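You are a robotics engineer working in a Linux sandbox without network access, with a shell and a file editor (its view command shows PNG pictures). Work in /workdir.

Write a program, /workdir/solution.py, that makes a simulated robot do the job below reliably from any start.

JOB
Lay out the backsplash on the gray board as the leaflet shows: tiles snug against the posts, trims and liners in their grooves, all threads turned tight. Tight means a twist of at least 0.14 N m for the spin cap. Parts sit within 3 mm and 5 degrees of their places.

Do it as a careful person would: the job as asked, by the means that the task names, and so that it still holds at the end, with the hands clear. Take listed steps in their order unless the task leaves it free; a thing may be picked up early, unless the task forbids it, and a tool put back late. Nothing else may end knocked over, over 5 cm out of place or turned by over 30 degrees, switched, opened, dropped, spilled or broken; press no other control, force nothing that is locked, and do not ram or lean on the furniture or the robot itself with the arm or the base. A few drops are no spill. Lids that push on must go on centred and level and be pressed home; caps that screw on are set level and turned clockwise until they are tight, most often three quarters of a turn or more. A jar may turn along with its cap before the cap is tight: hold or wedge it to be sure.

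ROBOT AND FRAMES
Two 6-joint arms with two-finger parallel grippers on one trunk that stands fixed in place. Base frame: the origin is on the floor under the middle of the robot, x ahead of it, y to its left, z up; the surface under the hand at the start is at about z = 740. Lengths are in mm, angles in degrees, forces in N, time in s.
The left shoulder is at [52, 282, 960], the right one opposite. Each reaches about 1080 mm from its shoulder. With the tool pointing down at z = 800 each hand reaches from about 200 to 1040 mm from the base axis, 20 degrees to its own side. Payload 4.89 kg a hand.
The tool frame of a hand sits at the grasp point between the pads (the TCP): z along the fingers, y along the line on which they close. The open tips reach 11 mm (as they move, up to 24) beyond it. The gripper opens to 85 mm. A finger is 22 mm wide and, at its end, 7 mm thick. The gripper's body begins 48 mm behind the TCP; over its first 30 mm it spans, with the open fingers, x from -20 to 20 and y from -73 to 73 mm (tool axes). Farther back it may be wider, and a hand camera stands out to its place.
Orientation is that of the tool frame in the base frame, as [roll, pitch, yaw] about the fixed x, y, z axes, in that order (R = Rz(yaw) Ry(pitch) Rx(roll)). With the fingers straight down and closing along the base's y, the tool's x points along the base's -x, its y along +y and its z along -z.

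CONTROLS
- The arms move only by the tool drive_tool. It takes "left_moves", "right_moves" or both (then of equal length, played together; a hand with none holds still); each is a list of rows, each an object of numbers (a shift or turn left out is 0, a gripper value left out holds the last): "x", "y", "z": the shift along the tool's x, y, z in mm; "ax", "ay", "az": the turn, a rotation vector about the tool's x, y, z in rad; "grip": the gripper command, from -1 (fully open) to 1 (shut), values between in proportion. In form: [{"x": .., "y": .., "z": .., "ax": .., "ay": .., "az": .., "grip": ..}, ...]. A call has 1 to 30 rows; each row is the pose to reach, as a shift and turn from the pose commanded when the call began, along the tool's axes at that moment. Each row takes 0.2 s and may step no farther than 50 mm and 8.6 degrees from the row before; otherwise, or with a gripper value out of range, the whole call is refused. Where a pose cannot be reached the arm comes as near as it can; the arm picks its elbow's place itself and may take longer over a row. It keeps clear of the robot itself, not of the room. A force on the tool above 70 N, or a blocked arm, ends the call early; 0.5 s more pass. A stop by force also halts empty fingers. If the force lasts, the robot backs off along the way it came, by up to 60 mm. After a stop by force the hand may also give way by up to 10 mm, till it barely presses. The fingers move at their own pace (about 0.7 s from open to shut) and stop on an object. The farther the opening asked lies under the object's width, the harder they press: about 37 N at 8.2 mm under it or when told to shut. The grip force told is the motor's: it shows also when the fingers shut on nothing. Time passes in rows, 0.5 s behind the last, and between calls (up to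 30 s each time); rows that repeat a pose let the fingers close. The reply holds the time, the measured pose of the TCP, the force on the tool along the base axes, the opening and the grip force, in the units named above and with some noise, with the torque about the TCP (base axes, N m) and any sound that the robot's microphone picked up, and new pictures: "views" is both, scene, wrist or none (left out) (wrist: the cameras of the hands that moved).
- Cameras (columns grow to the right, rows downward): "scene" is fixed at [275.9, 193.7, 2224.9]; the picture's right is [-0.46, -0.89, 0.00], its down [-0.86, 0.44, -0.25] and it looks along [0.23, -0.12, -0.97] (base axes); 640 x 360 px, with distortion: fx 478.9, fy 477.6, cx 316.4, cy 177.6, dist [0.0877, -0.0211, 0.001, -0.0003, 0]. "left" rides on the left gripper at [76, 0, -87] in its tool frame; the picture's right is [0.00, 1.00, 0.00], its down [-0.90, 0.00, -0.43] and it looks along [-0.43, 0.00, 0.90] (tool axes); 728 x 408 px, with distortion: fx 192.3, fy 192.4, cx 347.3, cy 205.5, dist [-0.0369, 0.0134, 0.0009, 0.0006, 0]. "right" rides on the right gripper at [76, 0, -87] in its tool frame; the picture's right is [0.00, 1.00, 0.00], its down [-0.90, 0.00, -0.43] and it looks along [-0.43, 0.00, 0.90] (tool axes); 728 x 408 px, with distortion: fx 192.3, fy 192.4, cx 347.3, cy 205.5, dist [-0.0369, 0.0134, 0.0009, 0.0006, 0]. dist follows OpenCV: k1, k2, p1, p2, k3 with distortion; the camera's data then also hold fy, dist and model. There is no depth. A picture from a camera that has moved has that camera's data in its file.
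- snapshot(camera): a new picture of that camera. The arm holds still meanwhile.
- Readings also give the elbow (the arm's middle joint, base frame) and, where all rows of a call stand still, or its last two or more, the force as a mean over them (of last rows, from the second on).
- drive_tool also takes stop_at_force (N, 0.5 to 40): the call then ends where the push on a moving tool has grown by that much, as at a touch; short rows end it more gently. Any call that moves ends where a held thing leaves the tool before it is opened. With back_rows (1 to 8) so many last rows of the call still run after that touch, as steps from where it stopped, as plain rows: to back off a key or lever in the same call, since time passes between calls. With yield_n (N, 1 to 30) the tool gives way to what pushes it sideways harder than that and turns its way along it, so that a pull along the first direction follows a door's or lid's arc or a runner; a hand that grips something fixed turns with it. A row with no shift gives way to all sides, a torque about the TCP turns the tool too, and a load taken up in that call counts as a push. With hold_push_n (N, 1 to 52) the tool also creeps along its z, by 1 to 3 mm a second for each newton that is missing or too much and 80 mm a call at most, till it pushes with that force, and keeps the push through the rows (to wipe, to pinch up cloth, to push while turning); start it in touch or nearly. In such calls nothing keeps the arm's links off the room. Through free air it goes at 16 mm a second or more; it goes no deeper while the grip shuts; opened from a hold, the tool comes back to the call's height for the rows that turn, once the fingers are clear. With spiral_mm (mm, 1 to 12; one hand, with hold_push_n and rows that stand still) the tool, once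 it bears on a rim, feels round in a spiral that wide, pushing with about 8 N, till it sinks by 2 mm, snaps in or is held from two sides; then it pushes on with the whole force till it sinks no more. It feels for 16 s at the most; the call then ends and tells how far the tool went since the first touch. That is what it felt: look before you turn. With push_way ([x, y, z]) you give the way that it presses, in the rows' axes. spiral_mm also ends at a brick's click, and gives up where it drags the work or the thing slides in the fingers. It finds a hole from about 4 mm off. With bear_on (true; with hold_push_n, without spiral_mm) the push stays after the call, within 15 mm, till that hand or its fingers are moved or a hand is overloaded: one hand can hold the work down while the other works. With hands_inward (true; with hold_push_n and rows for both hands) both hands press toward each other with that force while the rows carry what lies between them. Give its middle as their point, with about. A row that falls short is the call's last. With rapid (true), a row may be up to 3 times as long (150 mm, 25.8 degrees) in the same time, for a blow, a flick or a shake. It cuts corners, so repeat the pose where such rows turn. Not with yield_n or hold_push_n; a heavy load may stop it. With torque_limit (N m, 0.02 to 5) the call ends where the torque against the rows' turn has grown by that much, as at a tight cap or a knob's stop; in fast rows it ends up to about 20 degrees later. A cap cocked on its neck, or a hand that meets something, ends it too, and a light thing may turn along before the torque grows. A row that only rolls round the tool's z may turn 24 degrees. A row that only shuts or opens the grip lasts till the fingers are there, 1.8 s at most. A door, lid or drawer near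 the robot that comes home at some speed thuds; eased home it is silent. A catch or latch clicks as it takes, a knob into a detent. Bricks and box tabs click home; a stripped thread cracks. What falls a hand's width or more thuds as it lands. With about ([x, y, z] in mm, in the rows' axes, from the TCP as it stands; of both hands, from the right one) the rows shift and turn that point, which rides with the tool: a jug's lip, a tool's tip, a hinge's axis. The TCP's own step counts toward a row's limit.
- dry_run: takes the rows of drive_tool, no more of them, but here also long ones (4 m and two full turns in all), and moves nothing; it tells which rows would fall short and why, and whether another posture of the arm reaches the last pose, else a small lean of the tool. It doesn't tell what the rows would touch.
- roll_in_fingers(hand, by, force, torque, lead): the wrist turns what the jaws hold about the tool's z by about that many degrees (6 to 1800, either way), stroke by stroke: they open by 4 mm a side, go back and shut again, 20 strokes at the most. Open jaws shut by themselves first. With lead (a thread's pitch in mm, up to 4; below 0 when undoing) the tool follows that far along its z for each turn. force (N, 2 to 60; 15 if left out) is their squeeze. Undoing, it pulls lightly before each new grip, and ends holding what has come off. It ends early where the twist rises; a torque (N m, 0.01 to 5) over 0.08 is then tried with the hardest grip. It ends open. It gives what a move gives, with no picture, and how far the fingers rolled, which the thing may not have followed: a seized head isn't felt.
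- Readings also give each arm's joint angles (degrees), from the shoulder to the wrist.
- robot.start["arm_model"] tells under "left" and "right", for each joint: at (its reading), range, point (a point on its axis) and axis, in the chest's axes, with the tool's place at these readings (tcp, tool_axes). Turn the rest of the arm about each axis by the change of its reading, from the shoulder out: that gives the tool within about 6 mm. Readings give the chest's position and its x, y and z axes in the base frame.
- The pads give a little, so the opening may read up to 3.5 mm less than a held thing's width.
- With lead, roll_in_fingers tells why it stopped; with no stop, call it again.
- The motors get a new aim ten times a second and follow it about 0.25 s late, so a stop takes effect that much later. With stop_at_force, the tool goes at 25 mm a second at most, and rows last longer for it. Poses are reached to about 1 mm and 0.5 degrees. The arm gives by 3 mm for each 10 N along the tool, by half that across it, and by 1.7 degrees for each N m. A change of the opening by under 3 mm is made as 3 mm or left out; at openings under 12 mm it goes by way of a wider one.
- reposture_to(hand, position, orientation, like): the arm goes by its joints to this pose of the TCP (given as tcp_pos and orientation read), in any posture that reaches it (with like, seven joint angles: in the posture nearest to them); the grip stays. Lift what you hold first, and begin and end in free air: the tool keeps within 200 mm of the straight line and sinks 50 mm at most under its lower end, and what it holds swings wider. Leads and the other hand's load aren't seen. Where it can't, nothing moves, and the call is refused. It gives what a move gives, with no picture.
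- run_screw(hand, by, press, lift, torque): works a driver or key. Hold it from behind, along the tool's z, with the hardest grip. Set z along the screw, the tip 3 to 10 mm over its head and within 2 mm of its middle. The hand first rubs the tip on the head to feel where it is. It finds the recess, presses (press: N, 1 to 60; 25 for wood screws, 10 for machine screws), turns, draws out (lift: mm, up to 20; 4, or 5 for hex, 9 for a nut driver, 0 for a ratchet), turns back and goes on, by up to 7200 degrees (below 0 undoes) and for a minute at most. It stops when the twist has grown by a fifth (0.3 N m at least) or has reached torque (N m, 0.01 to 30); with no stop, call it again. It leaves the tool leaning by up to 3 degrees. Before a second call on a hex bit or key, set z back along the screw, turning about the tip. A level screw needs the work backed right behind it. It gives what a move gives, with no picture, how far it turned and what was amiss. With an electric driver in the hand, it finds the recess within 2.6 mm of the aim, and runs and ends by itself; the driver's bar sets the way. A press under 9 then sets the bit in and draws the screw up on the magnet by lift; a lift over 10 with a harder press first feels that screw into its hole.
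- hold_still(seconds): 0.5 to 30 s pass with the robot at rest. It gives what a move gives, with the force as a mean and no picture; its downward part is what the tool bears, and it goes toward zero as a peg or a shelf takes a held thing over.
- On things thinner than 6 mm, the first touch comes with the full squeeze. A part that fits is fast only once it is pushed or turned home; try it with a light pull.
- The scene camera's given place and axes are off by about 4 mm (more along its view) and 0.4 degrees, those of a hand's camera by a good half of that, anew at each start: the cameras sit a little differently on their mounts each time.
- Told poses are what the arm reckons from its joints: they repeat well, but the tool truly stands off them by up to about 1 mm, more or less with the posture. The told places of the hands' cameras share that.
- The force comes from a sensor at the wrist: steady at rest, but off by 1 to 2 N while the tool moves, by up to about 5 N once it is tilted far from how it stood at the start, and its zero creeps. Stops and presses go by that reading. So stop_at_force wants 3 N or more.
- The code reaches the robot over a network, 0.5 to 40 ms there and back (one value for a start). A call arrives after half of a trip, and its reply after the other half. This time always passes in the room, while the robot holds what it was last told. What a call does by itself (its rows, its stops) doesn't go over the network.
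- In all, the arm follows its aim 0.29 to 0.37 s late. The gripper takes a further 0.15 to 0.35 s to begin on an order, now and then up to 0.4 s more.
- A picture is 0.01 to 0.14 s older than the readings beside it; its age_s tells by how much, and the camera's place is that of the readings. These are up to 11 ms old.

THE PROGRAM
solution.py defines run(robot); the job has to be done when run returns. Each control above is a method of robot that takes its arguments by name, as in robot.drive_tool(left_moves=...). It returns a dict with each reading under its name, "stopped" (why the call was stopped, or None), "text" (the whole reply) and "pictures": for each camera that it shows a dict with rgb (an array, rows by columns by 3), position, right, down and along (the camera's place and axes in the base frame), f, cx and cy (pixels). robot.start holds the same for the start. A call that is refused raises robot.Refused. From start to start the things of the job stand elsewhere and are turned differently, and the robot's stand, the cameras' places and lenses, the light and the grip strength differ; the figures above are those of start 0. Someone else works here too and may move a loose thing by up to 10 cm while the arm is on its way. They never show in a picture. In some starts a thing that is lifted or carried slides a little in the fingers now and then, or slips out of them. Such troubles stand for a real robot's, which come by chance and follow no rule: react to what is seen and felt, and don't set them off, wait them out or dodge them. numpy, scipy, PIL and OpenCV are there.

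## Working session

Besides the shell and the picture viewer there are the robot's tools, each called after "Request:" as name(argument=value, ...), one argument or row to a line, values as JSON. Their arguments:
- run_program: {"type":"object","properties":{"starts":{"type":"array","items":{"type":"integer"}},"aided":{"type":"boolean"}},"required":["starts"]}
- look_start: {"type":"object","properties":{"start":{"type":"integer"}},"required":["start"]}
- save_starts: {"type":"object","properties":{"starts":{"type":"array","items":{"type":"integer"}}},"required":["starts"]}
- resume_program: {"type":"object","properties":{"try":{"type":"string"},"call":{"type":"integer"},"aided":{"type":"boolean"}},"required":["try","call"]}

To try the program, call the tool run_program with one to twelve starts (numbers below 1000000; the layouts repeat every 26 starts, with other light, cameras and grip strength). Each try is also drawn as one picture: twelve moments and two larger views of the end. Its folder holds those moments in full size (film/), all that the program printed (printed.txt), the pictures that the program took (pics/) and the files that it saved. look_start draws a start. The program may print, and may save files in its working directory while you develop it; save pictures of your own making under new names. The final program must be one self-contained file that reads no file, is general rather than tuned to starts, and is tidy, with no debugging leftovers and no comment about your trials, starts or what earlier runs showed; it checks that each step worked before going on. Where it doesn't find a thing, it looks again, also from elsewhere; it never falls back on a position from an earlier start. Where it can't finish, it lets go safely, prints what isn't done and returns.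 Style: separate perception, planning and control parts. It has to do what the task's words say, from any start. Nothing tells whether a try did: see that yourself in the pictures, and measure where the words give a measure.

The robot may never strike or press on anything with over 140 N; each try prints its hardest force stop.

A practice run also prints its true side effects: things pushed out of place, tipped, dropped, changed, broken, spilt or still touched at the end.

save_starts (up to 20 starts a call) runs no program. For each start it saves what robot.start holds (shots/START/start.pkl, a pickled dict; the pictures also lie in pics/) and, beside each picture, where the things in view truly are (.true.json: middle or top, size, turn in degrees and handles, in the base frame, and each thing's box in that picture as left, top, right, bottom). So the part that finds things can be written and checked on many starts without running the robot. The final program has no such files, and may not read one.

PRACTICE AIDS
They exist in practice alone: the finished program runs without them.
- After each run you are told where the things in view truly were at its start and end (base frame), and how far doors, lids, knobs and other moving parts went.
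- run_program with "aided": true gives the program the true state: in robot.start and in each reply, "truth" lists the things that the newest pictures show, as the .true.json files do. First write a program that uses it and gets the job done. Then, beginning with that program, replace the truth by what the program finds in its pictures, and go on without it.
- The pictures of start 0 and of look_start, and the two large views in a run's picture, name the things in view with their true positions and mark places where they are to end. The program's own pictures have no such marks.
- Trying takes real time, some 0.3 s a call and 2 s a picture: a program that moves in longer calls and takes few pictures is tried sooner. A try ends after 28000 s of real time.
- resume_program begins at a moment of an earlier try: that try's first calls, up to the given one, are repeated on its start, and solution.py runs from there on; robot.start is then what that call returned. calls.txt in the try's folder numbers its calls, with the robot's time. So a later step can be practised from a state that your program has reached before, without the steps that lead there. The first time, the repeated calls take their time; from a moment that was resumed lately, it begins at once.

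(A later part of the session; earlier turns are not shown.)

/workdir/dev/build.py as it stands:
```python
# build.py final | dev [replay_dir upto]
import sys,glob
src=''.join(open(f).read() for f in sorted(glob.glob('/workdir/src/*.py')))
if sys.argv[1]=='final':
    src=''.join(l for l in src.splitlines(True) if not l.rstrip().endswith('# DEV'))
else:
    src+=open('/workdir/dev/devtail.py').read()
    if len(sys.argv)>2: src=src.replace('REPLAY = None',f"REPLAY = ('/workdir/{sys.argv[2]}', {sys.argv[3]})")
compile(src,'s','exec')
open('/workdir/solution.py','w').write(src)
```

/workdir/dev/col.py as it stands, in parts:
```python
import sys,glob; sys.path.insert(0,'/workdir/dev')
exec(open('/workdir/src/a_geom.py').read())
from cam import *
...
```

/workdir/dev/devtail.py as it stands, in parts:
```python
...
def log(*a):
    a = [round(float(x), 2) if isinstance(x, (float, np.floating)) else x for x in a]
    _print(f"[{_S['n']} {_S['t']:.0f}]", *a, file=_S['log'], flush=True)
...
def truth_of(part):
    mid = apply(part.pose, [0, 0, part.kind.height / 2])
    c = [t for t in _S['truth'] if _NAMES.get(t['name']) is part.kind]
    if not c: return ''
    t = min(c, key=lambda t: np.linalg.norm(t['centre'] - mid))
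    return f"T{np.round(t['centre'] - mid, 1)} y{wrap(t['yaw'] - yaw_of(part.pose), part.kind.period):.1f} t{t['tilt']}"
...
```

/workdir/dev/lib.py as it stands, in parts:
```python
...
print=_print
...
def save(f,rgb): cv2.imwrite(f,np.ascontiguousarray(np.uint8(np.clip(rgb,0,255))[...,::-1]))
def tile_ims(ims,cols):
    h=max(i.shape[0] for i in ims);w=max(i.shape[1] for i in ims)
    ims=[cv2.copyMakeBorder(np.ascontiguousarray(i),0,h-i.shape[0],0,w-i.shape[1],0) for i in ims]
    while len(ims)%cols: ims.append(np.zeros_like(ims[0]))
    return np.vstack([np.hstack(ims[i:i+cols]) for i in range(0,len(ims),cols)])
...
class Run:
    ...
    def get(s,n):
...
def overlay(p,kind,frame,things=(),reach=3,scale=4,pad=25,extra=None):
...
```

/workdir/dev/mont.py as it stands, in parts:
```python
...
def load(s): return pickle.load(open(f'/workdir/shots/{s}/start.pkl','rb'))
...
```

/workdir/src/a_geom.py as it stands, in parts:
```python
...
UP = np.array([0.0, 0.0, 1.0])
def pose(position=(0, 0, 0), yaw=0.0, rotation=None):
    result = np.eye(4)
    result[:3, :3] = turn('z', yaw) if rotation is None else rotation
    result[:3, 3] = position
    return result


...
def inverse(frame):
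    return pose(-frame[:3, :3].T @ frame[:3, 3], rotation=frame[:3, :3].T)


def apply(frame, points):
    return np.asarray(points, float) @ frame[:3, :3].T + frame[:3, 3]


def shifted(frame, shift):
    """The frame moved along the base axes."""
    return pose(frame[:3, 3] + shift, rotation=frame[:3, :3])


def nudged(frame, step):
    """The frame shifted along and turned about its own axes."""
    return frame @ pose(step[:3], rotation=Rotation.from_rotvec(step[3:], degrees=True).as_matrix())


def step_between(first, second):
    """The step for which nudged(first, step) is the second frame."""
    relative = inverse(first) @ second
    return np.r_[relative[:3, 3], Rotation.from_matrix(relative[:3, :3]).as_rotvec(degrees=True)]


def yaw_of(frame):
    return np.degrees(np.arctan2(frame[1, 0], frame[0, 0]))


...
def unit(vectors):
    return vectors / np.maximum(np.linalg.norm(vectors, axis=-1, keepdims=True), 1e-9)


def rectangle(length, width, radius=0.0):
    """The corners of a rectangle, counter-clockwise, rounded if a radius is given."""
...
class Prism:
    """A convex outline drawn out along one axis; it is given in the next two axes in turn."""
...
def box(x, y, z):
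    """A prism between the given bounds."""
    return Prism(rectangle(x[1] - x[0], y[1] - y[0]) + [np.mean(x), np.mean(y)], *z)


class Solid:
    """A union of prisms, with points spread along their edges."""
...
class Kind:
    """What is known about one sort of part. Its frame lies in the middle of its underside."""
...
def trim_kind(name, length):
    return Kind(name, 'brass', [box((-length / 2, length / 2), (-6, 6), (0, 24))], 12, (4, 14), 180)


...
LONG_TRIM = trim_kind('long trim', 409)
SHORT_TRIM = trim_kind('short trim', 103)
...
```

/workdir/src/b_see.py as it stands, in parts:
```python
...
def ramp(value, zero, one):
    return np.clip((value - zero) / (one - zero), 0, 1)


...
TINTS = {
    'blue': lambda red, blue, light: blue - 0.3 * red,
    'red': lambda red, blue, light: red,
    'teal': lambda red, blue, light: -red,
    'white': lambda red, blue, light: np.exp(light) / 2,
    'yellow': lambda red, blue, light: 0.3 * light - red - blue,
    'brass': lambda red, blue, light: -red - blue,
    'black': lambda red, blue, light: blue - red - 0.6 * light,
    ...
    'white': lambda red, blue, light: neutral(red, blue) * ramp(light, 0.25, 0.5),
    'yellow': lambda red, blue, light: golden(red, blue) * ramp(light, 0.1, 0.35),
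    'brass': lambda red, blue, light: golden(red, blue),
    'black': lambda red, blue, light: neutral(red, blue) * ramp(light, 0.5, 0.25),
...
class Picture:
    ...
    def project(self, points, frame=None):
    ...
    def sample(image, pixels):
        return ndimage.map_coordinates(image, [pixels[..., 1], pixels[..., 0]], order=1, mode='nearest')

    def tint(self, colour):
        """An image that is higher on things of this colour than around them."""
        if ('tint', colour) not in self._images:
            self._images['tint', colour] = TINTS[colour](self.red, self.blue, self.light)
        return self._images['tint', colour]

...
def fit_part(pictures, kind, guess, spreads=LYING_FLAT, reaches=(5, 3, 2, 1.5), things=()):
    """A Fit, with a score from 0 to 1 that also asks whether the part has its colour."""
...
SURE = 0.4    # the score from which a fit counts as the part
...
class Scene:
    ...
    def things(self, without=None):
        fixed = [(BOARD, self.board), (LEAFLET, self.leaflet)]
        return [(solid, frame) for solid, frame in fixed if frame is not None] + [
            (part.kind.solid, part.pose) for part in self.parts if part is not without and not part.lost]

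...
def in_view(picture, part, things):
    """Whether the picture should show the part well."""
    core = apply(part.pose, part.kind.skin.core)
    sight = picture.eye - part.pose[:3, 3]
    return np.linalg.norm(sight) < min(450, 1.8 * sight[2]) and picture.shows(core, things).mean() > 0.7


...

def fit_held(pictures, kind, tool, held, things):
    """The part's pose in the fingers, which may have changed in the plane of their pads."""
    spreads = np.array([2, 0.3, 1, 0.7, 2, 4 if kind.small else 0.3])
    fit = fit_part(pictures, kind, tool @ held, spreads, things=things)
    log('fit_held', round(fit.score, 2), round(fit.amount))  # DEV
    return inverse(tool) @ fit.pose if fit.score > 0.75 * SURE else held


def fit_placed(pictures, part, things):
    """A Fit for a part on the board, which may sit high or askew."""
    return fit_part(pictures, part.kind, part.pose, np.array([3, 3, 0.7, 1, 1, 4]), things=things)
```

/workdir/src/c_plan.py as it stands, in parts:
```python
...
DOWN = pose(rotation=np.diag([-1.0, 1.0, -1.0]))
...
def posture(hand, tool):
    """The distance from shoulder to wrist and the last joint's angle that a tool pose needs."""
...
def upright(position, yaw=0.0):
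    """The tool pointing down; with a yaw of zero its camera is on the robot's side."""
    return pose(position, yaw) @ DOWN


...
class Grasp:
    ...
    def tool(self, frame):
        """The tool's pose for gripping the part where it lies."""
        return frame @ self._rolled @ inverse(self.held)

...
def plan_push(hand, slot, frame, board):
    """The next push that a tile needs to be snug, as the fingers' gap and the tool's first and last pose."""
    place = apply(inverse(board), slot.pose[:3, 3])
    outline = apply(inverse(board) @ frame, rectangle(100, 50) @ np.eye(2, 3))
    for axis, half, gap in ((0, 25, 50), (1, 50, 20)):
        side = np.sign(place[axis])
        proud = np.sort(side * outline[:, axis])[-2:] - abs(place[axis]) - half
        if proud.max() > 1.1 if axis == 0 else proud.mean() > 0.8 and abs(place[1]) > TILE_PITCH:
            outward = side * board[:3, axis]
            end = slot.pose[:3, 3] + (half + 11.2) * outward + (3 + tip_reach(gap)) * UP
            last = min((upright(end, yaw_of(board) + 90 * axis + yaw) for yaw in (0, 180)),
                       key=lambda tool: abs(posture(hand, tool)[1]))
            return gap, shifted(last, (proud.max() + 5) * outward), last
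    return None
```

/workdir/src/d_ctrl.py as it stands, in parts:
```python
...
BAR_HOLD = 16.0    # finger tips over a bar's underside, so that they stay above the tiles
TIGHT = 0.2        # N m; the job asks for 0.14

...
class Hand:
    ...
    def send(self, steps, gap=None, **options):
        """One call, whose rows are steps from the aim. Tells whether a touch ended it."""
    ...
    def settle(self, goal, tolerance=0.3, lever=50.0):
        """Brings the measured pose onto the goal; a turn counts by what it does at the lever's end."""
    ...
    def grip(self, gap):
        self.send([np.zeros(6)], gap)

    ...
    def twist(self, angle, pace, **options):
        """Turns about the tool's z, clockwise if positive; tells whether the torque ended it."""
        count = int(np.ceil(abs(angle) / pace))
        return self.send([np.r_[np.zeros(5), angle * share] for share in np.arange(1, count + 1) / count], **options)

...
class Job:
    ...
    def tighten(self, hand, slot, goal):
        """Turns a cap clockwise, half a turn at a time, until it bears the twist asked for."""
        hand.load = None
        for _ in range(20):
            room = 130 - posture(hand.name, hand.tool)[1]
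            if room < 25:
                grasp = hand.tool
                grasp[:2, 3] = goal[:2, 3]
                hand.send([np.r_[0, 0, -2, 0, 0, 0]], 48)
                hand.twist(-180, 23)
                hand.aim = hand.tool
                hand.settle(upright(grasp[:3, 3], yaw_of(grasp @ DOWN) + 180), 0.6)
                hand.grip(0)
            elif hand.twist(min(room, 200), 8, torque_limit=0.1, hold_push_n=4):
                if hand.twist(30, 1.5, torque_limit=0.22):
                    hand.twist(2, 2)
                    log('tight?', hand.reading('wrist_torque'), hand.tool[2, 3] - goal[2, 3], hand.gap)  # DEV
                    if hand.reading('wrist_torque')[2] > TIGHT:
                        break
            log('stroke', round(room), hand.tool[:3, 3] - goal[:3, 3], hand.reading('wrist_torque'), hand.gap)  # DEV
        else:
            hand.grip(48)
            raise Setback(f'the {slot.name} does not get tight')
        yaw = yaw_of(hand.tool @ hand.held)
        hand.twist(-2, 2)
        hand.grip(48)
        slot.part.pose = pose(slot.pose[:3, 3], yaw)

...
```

View /workdir/tmp/a.png

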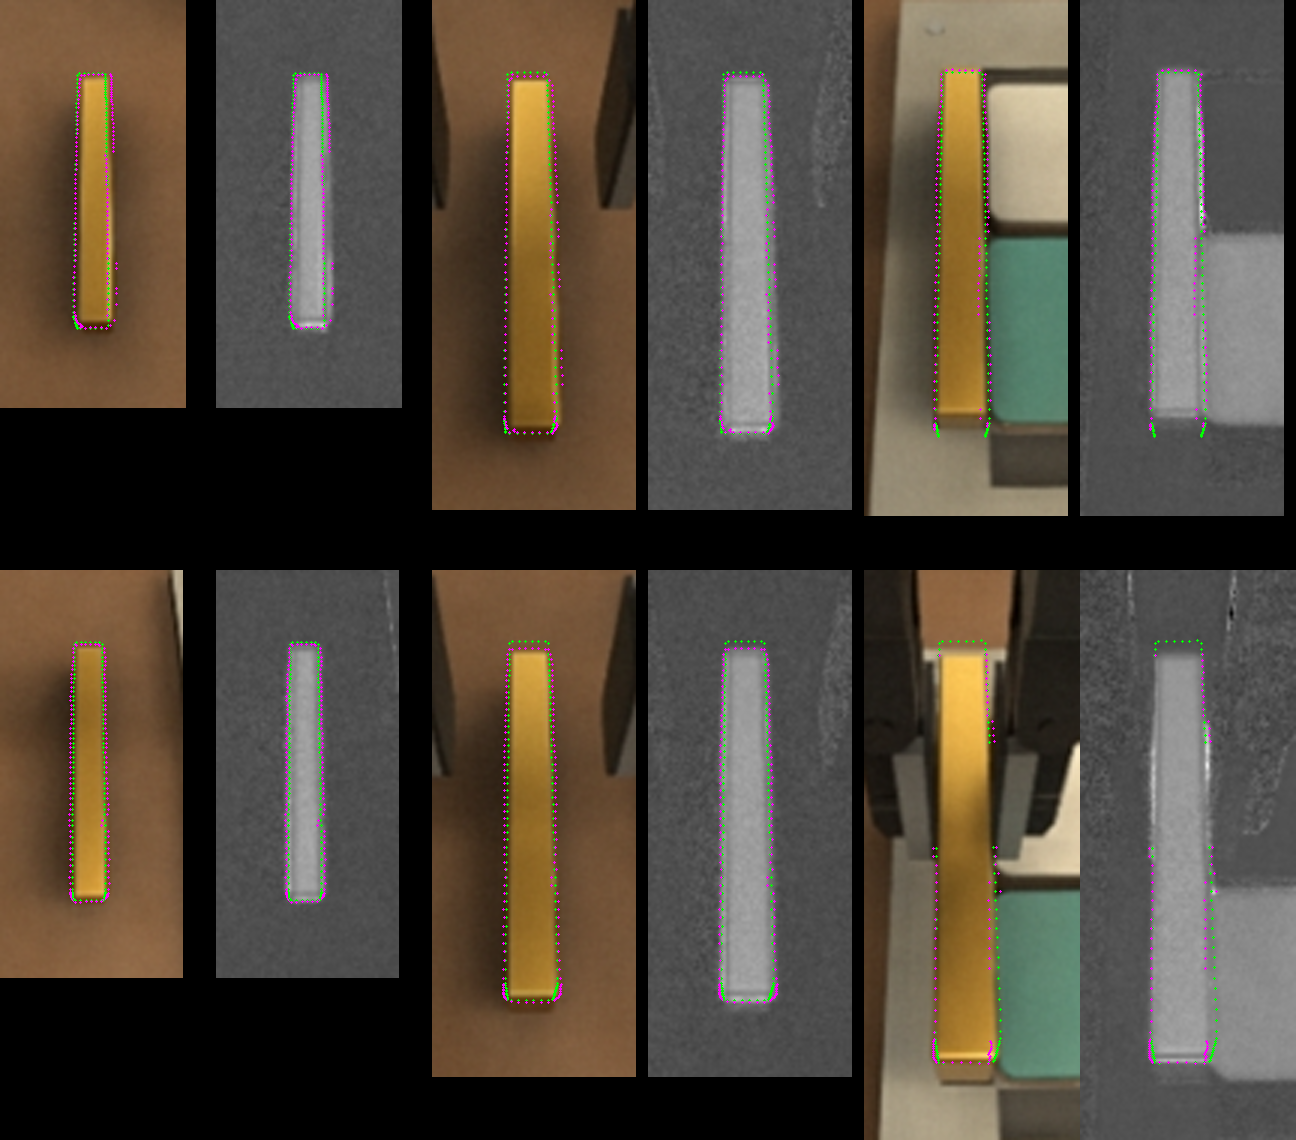

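```bash
cd /workdir && cat > dev/t7.py <<'E'
from lib import *
R=Run('015');ims=[]
for n in (584,586,611,634,636,647):
    p,sc=R.get(n)
    q=min((q for q in sc.parts if q.kind is SHORT_TRIM),key=lambda q:np.linalg.norm(q.pose[:3,3]-p.tool[:3,3]))
    t=min((t for t in p.truth if t['name']=='short end trim'),key=lambda t:np.linalg.norm(t['centre']-q.pose[:3,3]))
    f=pose(np.array(t['centre'])-[0,0,12],t['yaw'])
    if apply(inverse(f),p.eye)[0]<0: f=f@pose(yaw=180)
    for e in (51.5,-51.5):
        a,b=p.project(apply(f,[[e,0,24],[e,0,0]])); d=unit(p.project(apply(f,[e*1.01,0,24]))-a)
        s=np.arange(-4,11);px=a+s[:,None]*d
        print(n,e,'bottom at',round((b-a)@d,1))
        print('   tint',np.round(100*p.sample(p.tint('brass'),px)).astype(int),'light',np.round(100*p.sample(p.light,px)).astype(int))
E
python3 dev/t7.py
```

```text
584 51.5 bottom at 4.3
   tint [53 57 53 44 46 64 55 24 11  4  3  1  0  2  1] light [ 23  22  24  25   5 -41 -69 -68 -56 -37 -27 -25 -23 -20 -15]
584 -51.5 bottom at -9.8
   tint [54 50 42 33 29  9  2  2  2  1  2  0 -2 -1 -2] light [60 61 61 48 18  8 10 11 10 11 12 11 10 10  9]
586 51.5 bottom at 5.2
   tint [54 54 48 41 50 53 31 22 13  5  4  4  5  4  3] light [  7   7  12   9 -22 -57 -66 -64 -61 -46 -34 -27 -23 -23 -22]
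586 -51.5 bottom at -16.9
   tint [51 47 39 37 29 10  2  1  1  0 -1 -1  0  0 -1] light [74 76 74 51 18  8  9 10 11 11 10 10 11 11 10]
611 51.5 bottom at 5.5
   tint [55 50 38 39 40 23 13 10  8  3  2  2 -1 -2  0] light [38 42 49 34  5  1  3  2  2 12 21 26 29 32 36]
611 -51.5 bottom at -16.9
   tint [50 46 37 25 13  5  1  1 -1  0  0  0 -1  0  0] light [65 66 67 59 49 51 51 51 49 48 50 52 50 50 50]
634 51.5 bottom at 2.5
   tint [56 53 42 40 50 35  9  0 -3 -4 -3 -2 -3 -2 -2] light [ 46  49  52  35  -5 -31 -26 -15 -12 -12  -9  -5  -3  -2  -2]
634 -51.5 bottom at -8.9
   tint [54 53 46 30 26  7 -3 -5 -2 -1 -1 -1 -2  0  2] light [27 28 31 31  2 -4 -3 -5 -3 -1  0  1  3  3  1]
636 51.5 bottom at 5.1
   tint [56 50 43 47 52 38 20 13  7  3  1  1 -1 -2 -1] light [ 42  50  51  25 -16 -36 -37 -38 -32 -17  -7  -5  -4  -3  -2]
636 -51.5 bottom at -16.7
   tint [50 47 39 33 24  8 -1 -3 -3 -2 -2 -2 -1  0 -1] light [67 68 67 51 20  4  5  6  6  6  6  6  6  7  6]
647 51.5 bottom at 6.8
   tint [58 40 36 62 29 15 12 11  9  6  9  4  0  0  1] light [ 43  66  57   5   2  12  13  12  13  14 -12  -9  28  38  37]
647 -51.5 bottom at -22.4
   tint [45 43 37 28 18  9  3 -1 -2 -3 -5 -4 -2 -2 -3] light [70 71 71 64 52 38 21  9  6  7  7  9  8  8  9]
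```

```bash
cd /workdir && cat > dev/t8.py <<'E'
from lib import *
def variant(v):
    for k in (LONG_TRIM,SHORT_TRIM):
        k.skin=k.solid if v==0 else Solid([box((-k.length/2,k.length/2),(-6,6),(23.5,24))],k.solid.spacing)
    w=[0,0.4,0.7,1.2][v]
    TINTS['brass']=lambda red,blue,light: w*light-red-blue
NM={'brass edge trim':LONG_TRIM,'short end trim':SHORT_TRIM}
R=Run('015');rng=np.random.default_rng(0)
for v in range(4):
    variant(v);rows=[];rng=np.random.default_rng(0)
    for n in R.looks:
        if n<44: continue
        p,sc=R.get(n)
        for t in p.truth:
            k=NM.get(t['name'])
            if not k or p.load and p.load.kind is k: continue
            f=pose(np.array(t['centre'])-[0,0,12],t['yaw'])
            q=min((q for q in sc.parts if q.kind is k),key=lambda q:np.linalg.norm(q.pose[:3,3]-f[:3,3]));q.pose=f
            if not in_view(p,q,sc.things(q)): continue
            g=nudged(f,[rng.normal()*2,rng.normal(),0,0,0,0])
            r=fit_part([p],k,g,things=sc.things(q));e=step_between(f,r.pose)
            rows.append([k is LONG_TRIM,np.linalg.norm(p.eye-f[:3,3]),r.score,*e[[0,1,5]]])
    rows=np.array(rows)
    for L in (0,1):
      for near in (1,0):
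        a=rows[(rows[:,0]==L)&((rows[:,1]<270)==near)]
        if len(a): print(v,'long' if L else 'short','near' if near else 'far',len(a),'score min/med',a[:,2].min().round(2),np.median(a[:,2]).round(2),'rms',np.sqrt((a[:,3:]**2).mean(0)),'max',abs(a[:,3:]).max(0))
E
python3 dev/t8.py
```

```text
0 short near 16 score min/med 0.78 0.9 rms [2.09 0.9  0.62] max [3.99 2.01 1.95]
0 short far 5 score min/med 0.75 0.89 rms [0.94 1.11 0.3 ] max [1.5  1.4  0.51]
0 long near 4 score min/med 0.89 0.92 rms [0.29 1.23 0.55] max [0.44 1.41 0.64]
1 short near 15 score min/med 0.75 0.99 rms [0.87 0.72 0.45] max [2.22 1.63 0.95]
1 short far 4 score min/med 0.89 0.94 rms [2.55 1.14 0.21] max [3.84 1.68 0.38]
1 long near 4 score min/med 0.93 0.98 rms [2.16 1.2  0.49] max [2.4  1.34 0.54]
2 short near 15 score min/med 0.93 0.99 rms [0.84 0.69 0.37] max [2.22 1.69 0.69]
2 short far 4 score min/med 0.86 0.98 rms [2.42 1.12 0.18] max [3.83 1.7  0.35]
2 long near 4 score min/med 0.94 0.96 rms [2.04 1.15 0.46] max [2.39 1.26 0.5 ]
3 short near 15 score min/med 0.91 1.0 rms [0.5  0.61 0.35] max [1.47 1.49 0.74]
3 short far 4 score min/med 0.79 0.97 rms [2.53 1.   0.2 ] max [4.85 1.59 0.32]
3 long near 4 score min/med 0.92 0.94 rms [1.38 0.72 0.44] max [2.38 0.95 0.51]
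```

```bash
cd /workdir && python3 - <<'E'
g=open('src/a_geom.py').read()
g=g.replace("""    return Kind(name, 'brass', [box((-length / 2, length / 2), (-6, 6), (0, 24))], 12, (4, 14), 180)""",
"""    outline = rectangle(length, 12)
    return Kind(name, 'brass', [Prism(outline, 0, 24)], 12, (4, 14), 180, skin=[Prism(outline, 23.5, 24)])""")
open('src/a_geom.py','w').write(g)
b=open('src/b_see.py').read()
b=b.replace("""    'brass': lambda red, blue, light: -red - blue,""","""    'brass': lambda red, blue, light: light - red - blue,""")
open('src/b_see.py','w').write(b)
E
cat > dev/t9.py <<'E'
from lib import *
NM={'brass edge trim':LONG_TRIM,'short end trim':SHORT_TRIM}
R=Run('015');ims=[]
for n in R.looks:
    if n<44: continue
    p,sc=R.get(n)
    for t in p.truth:
        k=NM.get(t['name'])
        if not k or p.load and p.load.kind is k: continue
        f=pose(np.array(t['centre'])-[0,0,12],t['yaw'])
        q=min((q for q in sc.parts if q.kind is k),key=lambda q:np.linalg.norm(q.pose[:3,3]-f[:3,3]));q.pose=f
        if not in_view(p,q,sc.things(q)): continue
        r=fit_part([p],k,f,things=sc.things(q));e=step_between(f,r.pose)
        if abs(e[0])>1.3 and len(ims)<5:
            print(n,k.name,e);im=overlay(p,k,r.pose,sc.things(q),scale=3,pad=10);ims.append(im if im.shape[0]<im.shape[1] else np.rot90(im))
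save('tmp/a.png',tile_ims(ims,1))
E
python3 dev/t9.py
```

```text
93 short trim [ 1.49 -0.55  0.03 -0.    0.   -0.32]
95 short trim [ 1.94 -0.68  0.04 -0.    0.01 -0.32]
278 short trim [ 1.53  1.62  0.01 -0.    0.    0.14]
330 long trim [-1.39 -0.73  0.02  0.   -0.    0.39]
365 short trim [ 1.49  0.98 -0.   -0.   -0.    0.05]
```

View /workdir/tmp/a.png

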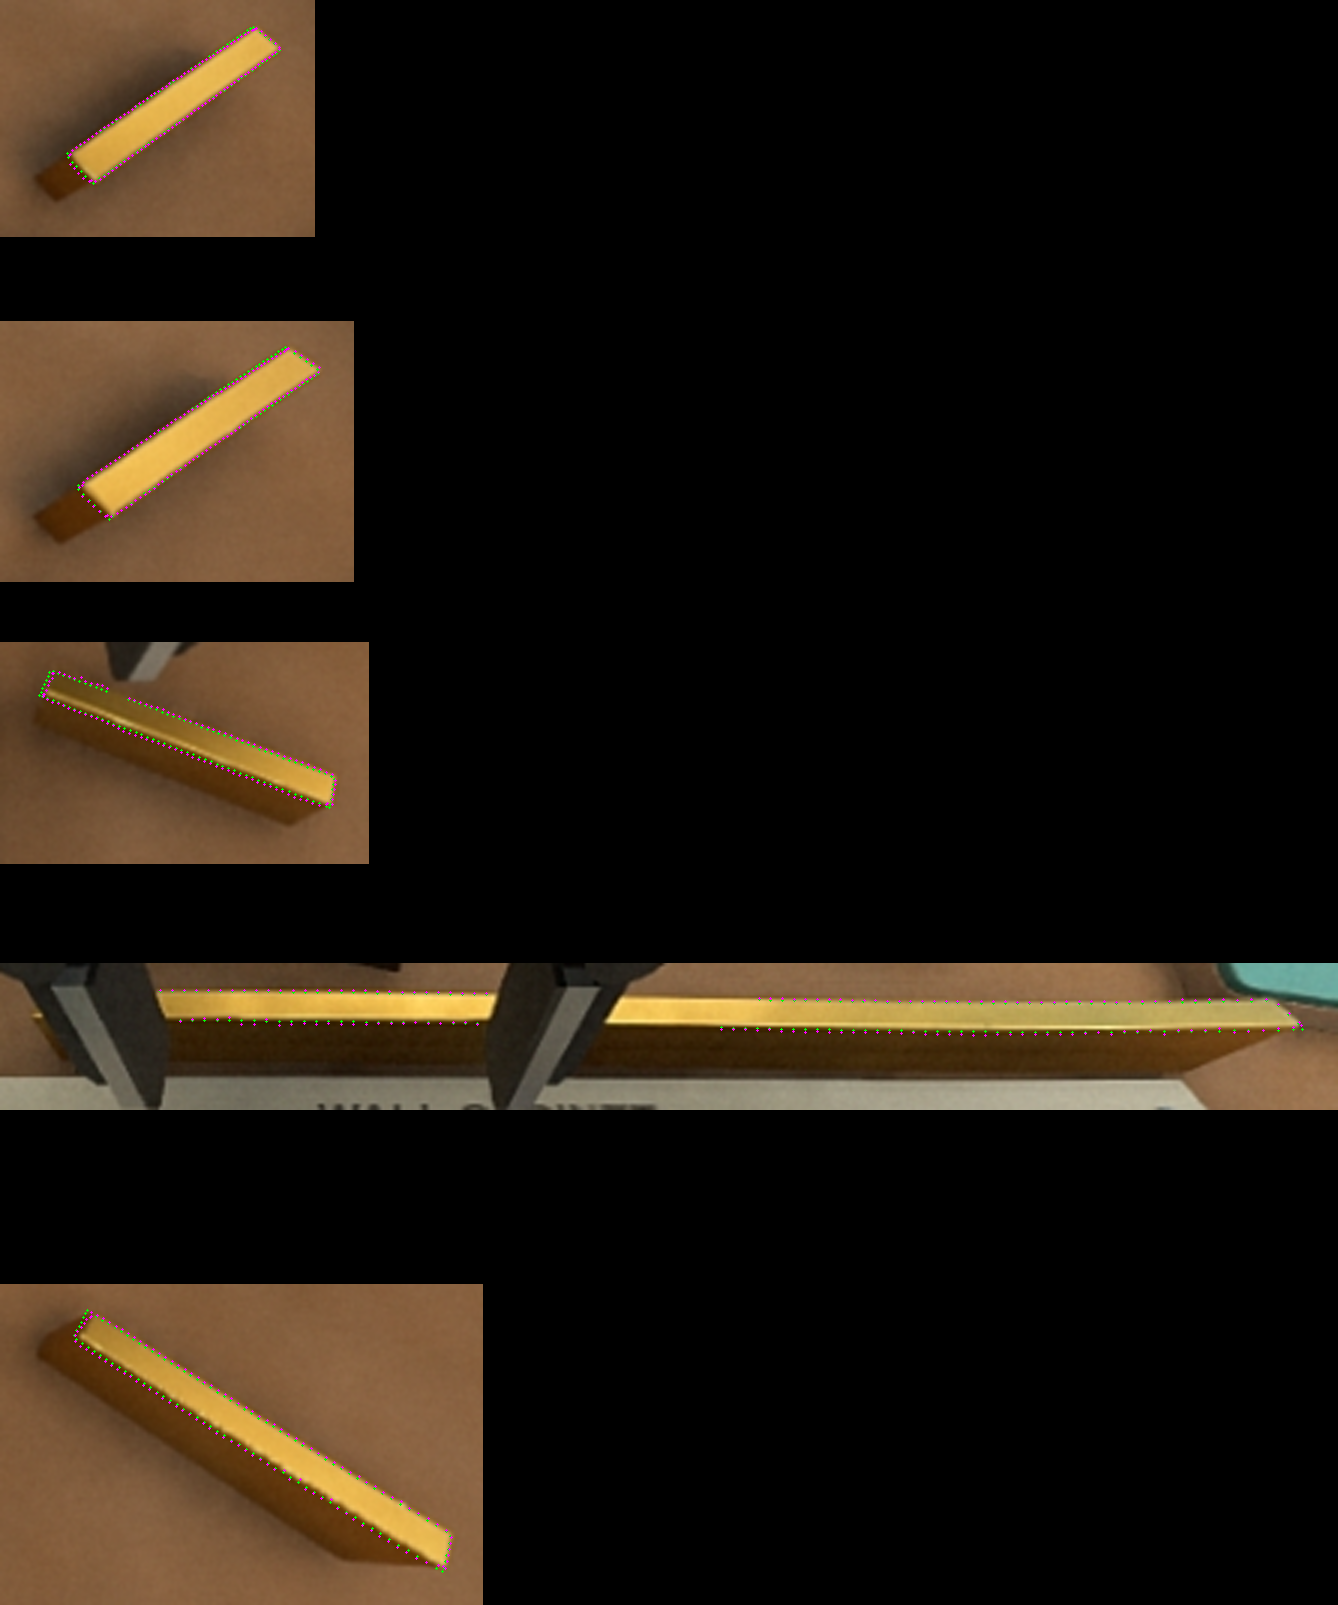

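```bash
cd /workdir && sed -i "s/    w=\[0,0.4,0.7,1.2\]\[v\]/    w=[0,0.6,1.2,3][v]/; s/w\*light-red-blue/(w*np.exp(light)-red-blue)\/(1+w)*1.6/; s/for v in range(4)/for v in range(1,4)/" dev/t8.py && python3 dev/t8.py
```

```text
1 short near 15 score min/med 0.9 0.98 rms [1.01 0.76 0.38] max [2.69 1.77 0.62]
1 short far 4 score min/med 0.9 0.97 rms [2.52 1.27 0.18] max [3.92 1.84 0.36]
1 long near 4 score min/med 0.95 0.98 rms [2.12 1.38 0.47] max [2.41 1.48 0.49]
2 short near 15 score min/med 0.81 1.0 rms [0.51 0.56 0.42] max [1.38 1.34 0.85]
2 short far 4 score min/med 0.87 0.99 rms [1.49 0.32 0.23] max [2.84 0.45 0.32]
2 long near 4 score min/med 0.93 0.94 rms [1.92 1.21 0.44] max [2.56 1.44 0.48]
3 short near 15 score min/med 0.94 1.0 rms [0.4  0.42 0.33] max [1.07 0.76 0.74]
3 short far 4 score min/med 0.87 0.99 rms [2.32 0.37 0.19] max [4.35 0.47 0.29]
3 long near 4 score min/med 0.9 0.9 rms [1.11 0.12 0.47] max [1.42 0.2  0.5 ]
```

```bash
cd /workdir && sed -i "s/    w=\[0,0.6,1.2,3\]\[v\]/    w=[0,0.15,0.35,0.7][v]/; s/lambda red,blue,light: .*/lambda red,blue,light: np.exp(light)*(w-red-blue)\/(0.5+w)*0.6/" dev/t8.py && python3 dev/t8.py
```

```text
1 short near 15 score min/med 0.86 0.99 rms [0.91 0.69 0.39] max [2.3  1.77 0.77]
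1 short far 4 score min/med 0.9 0.98 rms [1.49 1.18 0.2 ] max [2.27 1.81 0.37]
1 long near 4 score min/med 0.94 0.98 rms [1.72 1.14 0.47] max [1.82 1.26 0.52]
2 short near 15 score min/med 0.91 1.0 rms [0.48 0.61 0.34] max [1.52 1.64 0.65]
2 short far 4 score min/med 0.79 0.96 rms [1.44 1.05 0.2 ] max [2.31 1.7  0.34]
2 long near 4 score min/med 0.89 0.93 rms [1.48 0.88 0.49] max [1.68 1.07 0.56]
3 short near 15 score min/med 0.96 1.0 rms [0.36 0.45 0.35] max [0.97 0.8  0.7 ]
3 short far 4 score min/med 0.84 0.99 rms [2.83 0.35 0.21] max [5.5  0.45 0.32]
3 long near 4 score min/med 0.93 0.94 rms [0.68 0.27 0.49] max [0.92 0.4  0.53]
```

```bash
cd /workdir && sed -i "s/    'brass': lambda red, blue, light: light - red - blue,/    'brass': lambda red, blue, light: np.exp(light) * (0.6 - red - blue) \/ 2,/" src/b_see.py && cat > dev/t10.py <<'E'
from lib import *
# t10.py run [n...]: in-hand overlays
R=Run(sys.argv[1]);ims=[]
for n in (list(map(int,sys.argv[2:])) or R.looks):
    p,sc=R.get(n)
    if not p.load or len(ims)>=12: continue
    q=p.load;th=sc.things(q)
    f=fit_part([p],q.kind,p.tool@p.held,np.array([1,0.5,0.2,0.2,0.3,4 if q.kind.small else 0.3]),things=th);q.pose=f.pose
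    print(n,q.kind.name,round(f.support,2),round(f.fill,2),step_between(p.tool@p.held,f.pose),truth_of(q))
    im=overlay(p,q.kind,f.pose,th,scale=4 if q.kind.small else 2,pad=10)[:420,:380];ims.append(im)
save('tmp/a.png',tile_ims(ims,5))
E
python3 dev/t10.py 015 56 105 130 162 194 232 316 425 481 647
```

```text
56 post 0.9 0.96 [-0.85  0.84 -0.04 -0.01 -0.02 -0.37] T[ 0.2 -0.3  0.4] y-0.2 t0
105 post 0.89 0.51 [-0.08  0.83 -0.02 -0.01 -0.01 -0.71] T[ 0.4 -1.1  0.2] y0.5 t0
130 teal tile 0.94 0.92 [-0.83  0.5  -0.14 -0.03 -0.22  0.05] T[-0.1 -0.6  0.3] y0.0 t0
162 white tile 0.75 0.8 [-0.88  0.42 -0.06 -0.01 -0.16 -0.07] T[ 0.3 -0.8  1.2] y-0.3 t1
194 white tile 0.85 0.66 [ 0.64 -0.65 -0.05 -0.02  0.31  0.17] T[ 0.  -0.9  0.2] y-0.1 t1
232 yellow tile 0.91 0.43 [ 0.16 -0.69 -0.18  0.    0.09  0.17] T[-0.3 -0.1 -0. ] y0.2 t1
316 yellow tile 0.84 0.15 [ 0.61 -0.84 -0.25  0.05 -0.17  0.02] T[ 0.9  0.1 -0.5] y-0.2 t0
425 spin cap 0.66 0.73 [ 0.21 -0.1   0.    0.01  0.01  0.96] 
481 spin cap 0.7 0.76 [-0.36 -0.02 -0.01 -0.   -0.02  0.79] 
647 short trim 0.39 0.99 [ 0.02  0.03  0.   -0.    0.   -0.05] T[-3.7  0.7 -0.5] y0.5 t0
```

View /workdir/tmp/a.png

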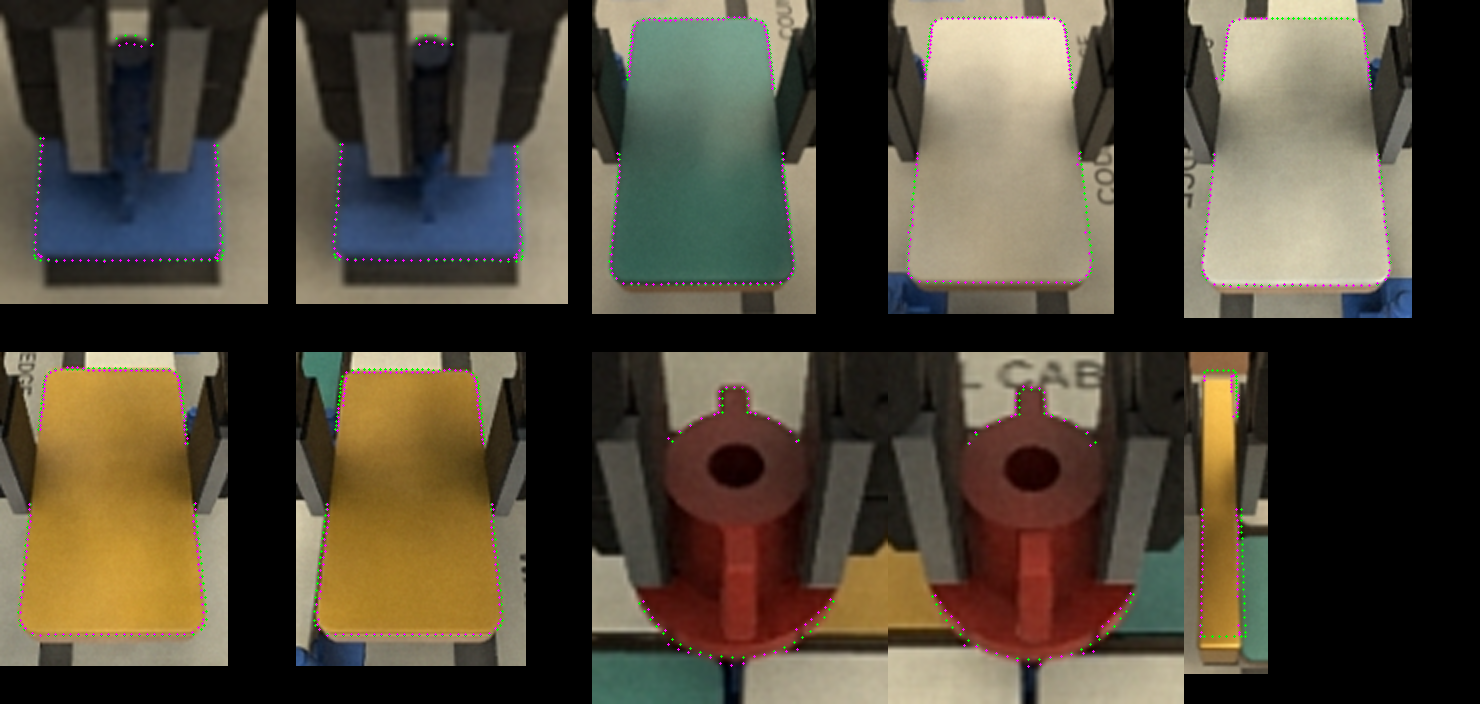

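```bash
cd /workdir && python3 - <<'E'
g=open('src/a_geom.py').read()
g=g.replace("(4, 14), 180","(4, 14, 17), 180")
open('src/a_geom.py','w').write(g)
b=open('src/b_see.py').read()
i,j=b.index("def fit_held("),b.index("def fit_placed(")
b=b[:i]+'''def fit_held(pictures, kind, tool, held, things):
    """The part's pose in the fingers, which may have changed in the plane of their pads."""
    spreads = np.array([1, 0.6, 0.25, 0.2, 0.4, 4 if kind.small else 0.3])
    fit = fit_part(pictures, kind, tool @ held, spreads, things=things)
    log('fit_held', round(fit.support, 2), round(fit.amount))  # DEV
    for slide in (-9, -6, -3, 3, 6, 9):
        other = fit_part(pictures, kind, tool @ shifted(held, [slide, 0, 0]), spreads * [2, 1, 4, 1, 5, 1], things=things)
        if other.amount > 1.05 * fit.amount + 2:
            fit = other
            log('   slid', slide, round(fit.support, 2), round(fit.amount))  # DEV
    return inverse(tool) @ fit.pose if fit.support > SURE else held


'''+b[j:]
b=b.replace("ramp(light, 0.1, 0.35),\n    'brass'","ramp(light, -0.05, 0.25),\n    'brass'")
open('src/b_see.py','w').write(b)
c=open('src/c_plan.py').read()
c=c.replace("(half + 11.2)","(half + 10.4)").replace("proud.max() > 1.1 if","proud.max() > 1.3 if").replace("proud.mean() > 0.8","proud.mean() > 0.9")
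open('src/c_plan.py','w').write(c)
d=open('src/d_ctrl.py').read()
d=d.replace("""        hand.load = None
        for _ in range(20):
            room = 130 - posture(hand.name, hand.tool)[1]
            if room < 25:
                grasp = hand.tool
                grasp[:2, 3] = goal[:2, 3]
                hand.send([np.r_[0, 0, -2, 0, 0, 0]], 48)
                hand.twist(-180, 23)
                hand.aim = hand.tool
                hand.settle(upright(grasp[:3, 3], yaw_of(grasp @ DOWN) + 180), 0.6)
                hand.grip(0)
""","""        hand.load, height = None, hand.tool[2, 3] - goal[2, 3]
        for _ in range(20):
            room = 130 - posture(hand.name, hand.tool)[1]
            if room < 25:
                yaw, height = yaw_of(hand.tool @ DOWN), max(height - THREAD_PITCH / 2, 0.5)
                hand.send([np.r_[0, 0, -2, 0, 0, 0]], 48)
                hand.twist(-180, 23)
                hand.aim = hand.tool
                hand.settle(upright(goal[:3, 3] + height * UP, yaw + 180), 0.6)
                hand.grip(0)
""").replace("TIGHT = 0.2 ","THREAD_PITCH = 2.0\nTIGHT = 0.2 ")
open('src/d_ctrl.py','w').write(d)
E
python3 dev/t4.py 26 13 14 35 24 30 2 34 31 19 11 17 | grep "long t" | sed 's/| yellow.*| short/| short/; s/| liner.*//'; python3 dev/build.py dev
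```

```text
  long t 0.92:2/-0 | short  0.88:4/-0 0.66:7/-1 
  long t 0.78:2/-0 | short  0.87:3/0 0.84:0/0 
  long t 0.52:3/0 | short  0.77:5/-0 0.58:3/-0 
  long t 0.90:2/-1 | short  0.86:2/0 0.76:3/0 
  long t 0.80:4/-0 | short  0.91:1/-1 0.48:6/0 
  long t 0.64:8/-0 | short  0.87:7/-0 0.85:3/-0 
  long t 0.76:2/0 | short  0.82:3/-0 0.77:2/0 
  long t 0.93:3/-1 | short  0.82:3/0 0.78:4/-0 
  long t 0.75:5/0 | short  0.83:2/-0 0.54:2/1 
  long t 0.75:9/0 | short  0.95:2/0 0.91:1/-0 
  long t 0.48:7/-0 | short  0.75:5/-1 0.44:1/-0 
  long t 0.42:3/-0 | short  0.95:5/1 0.82:3/0 
```

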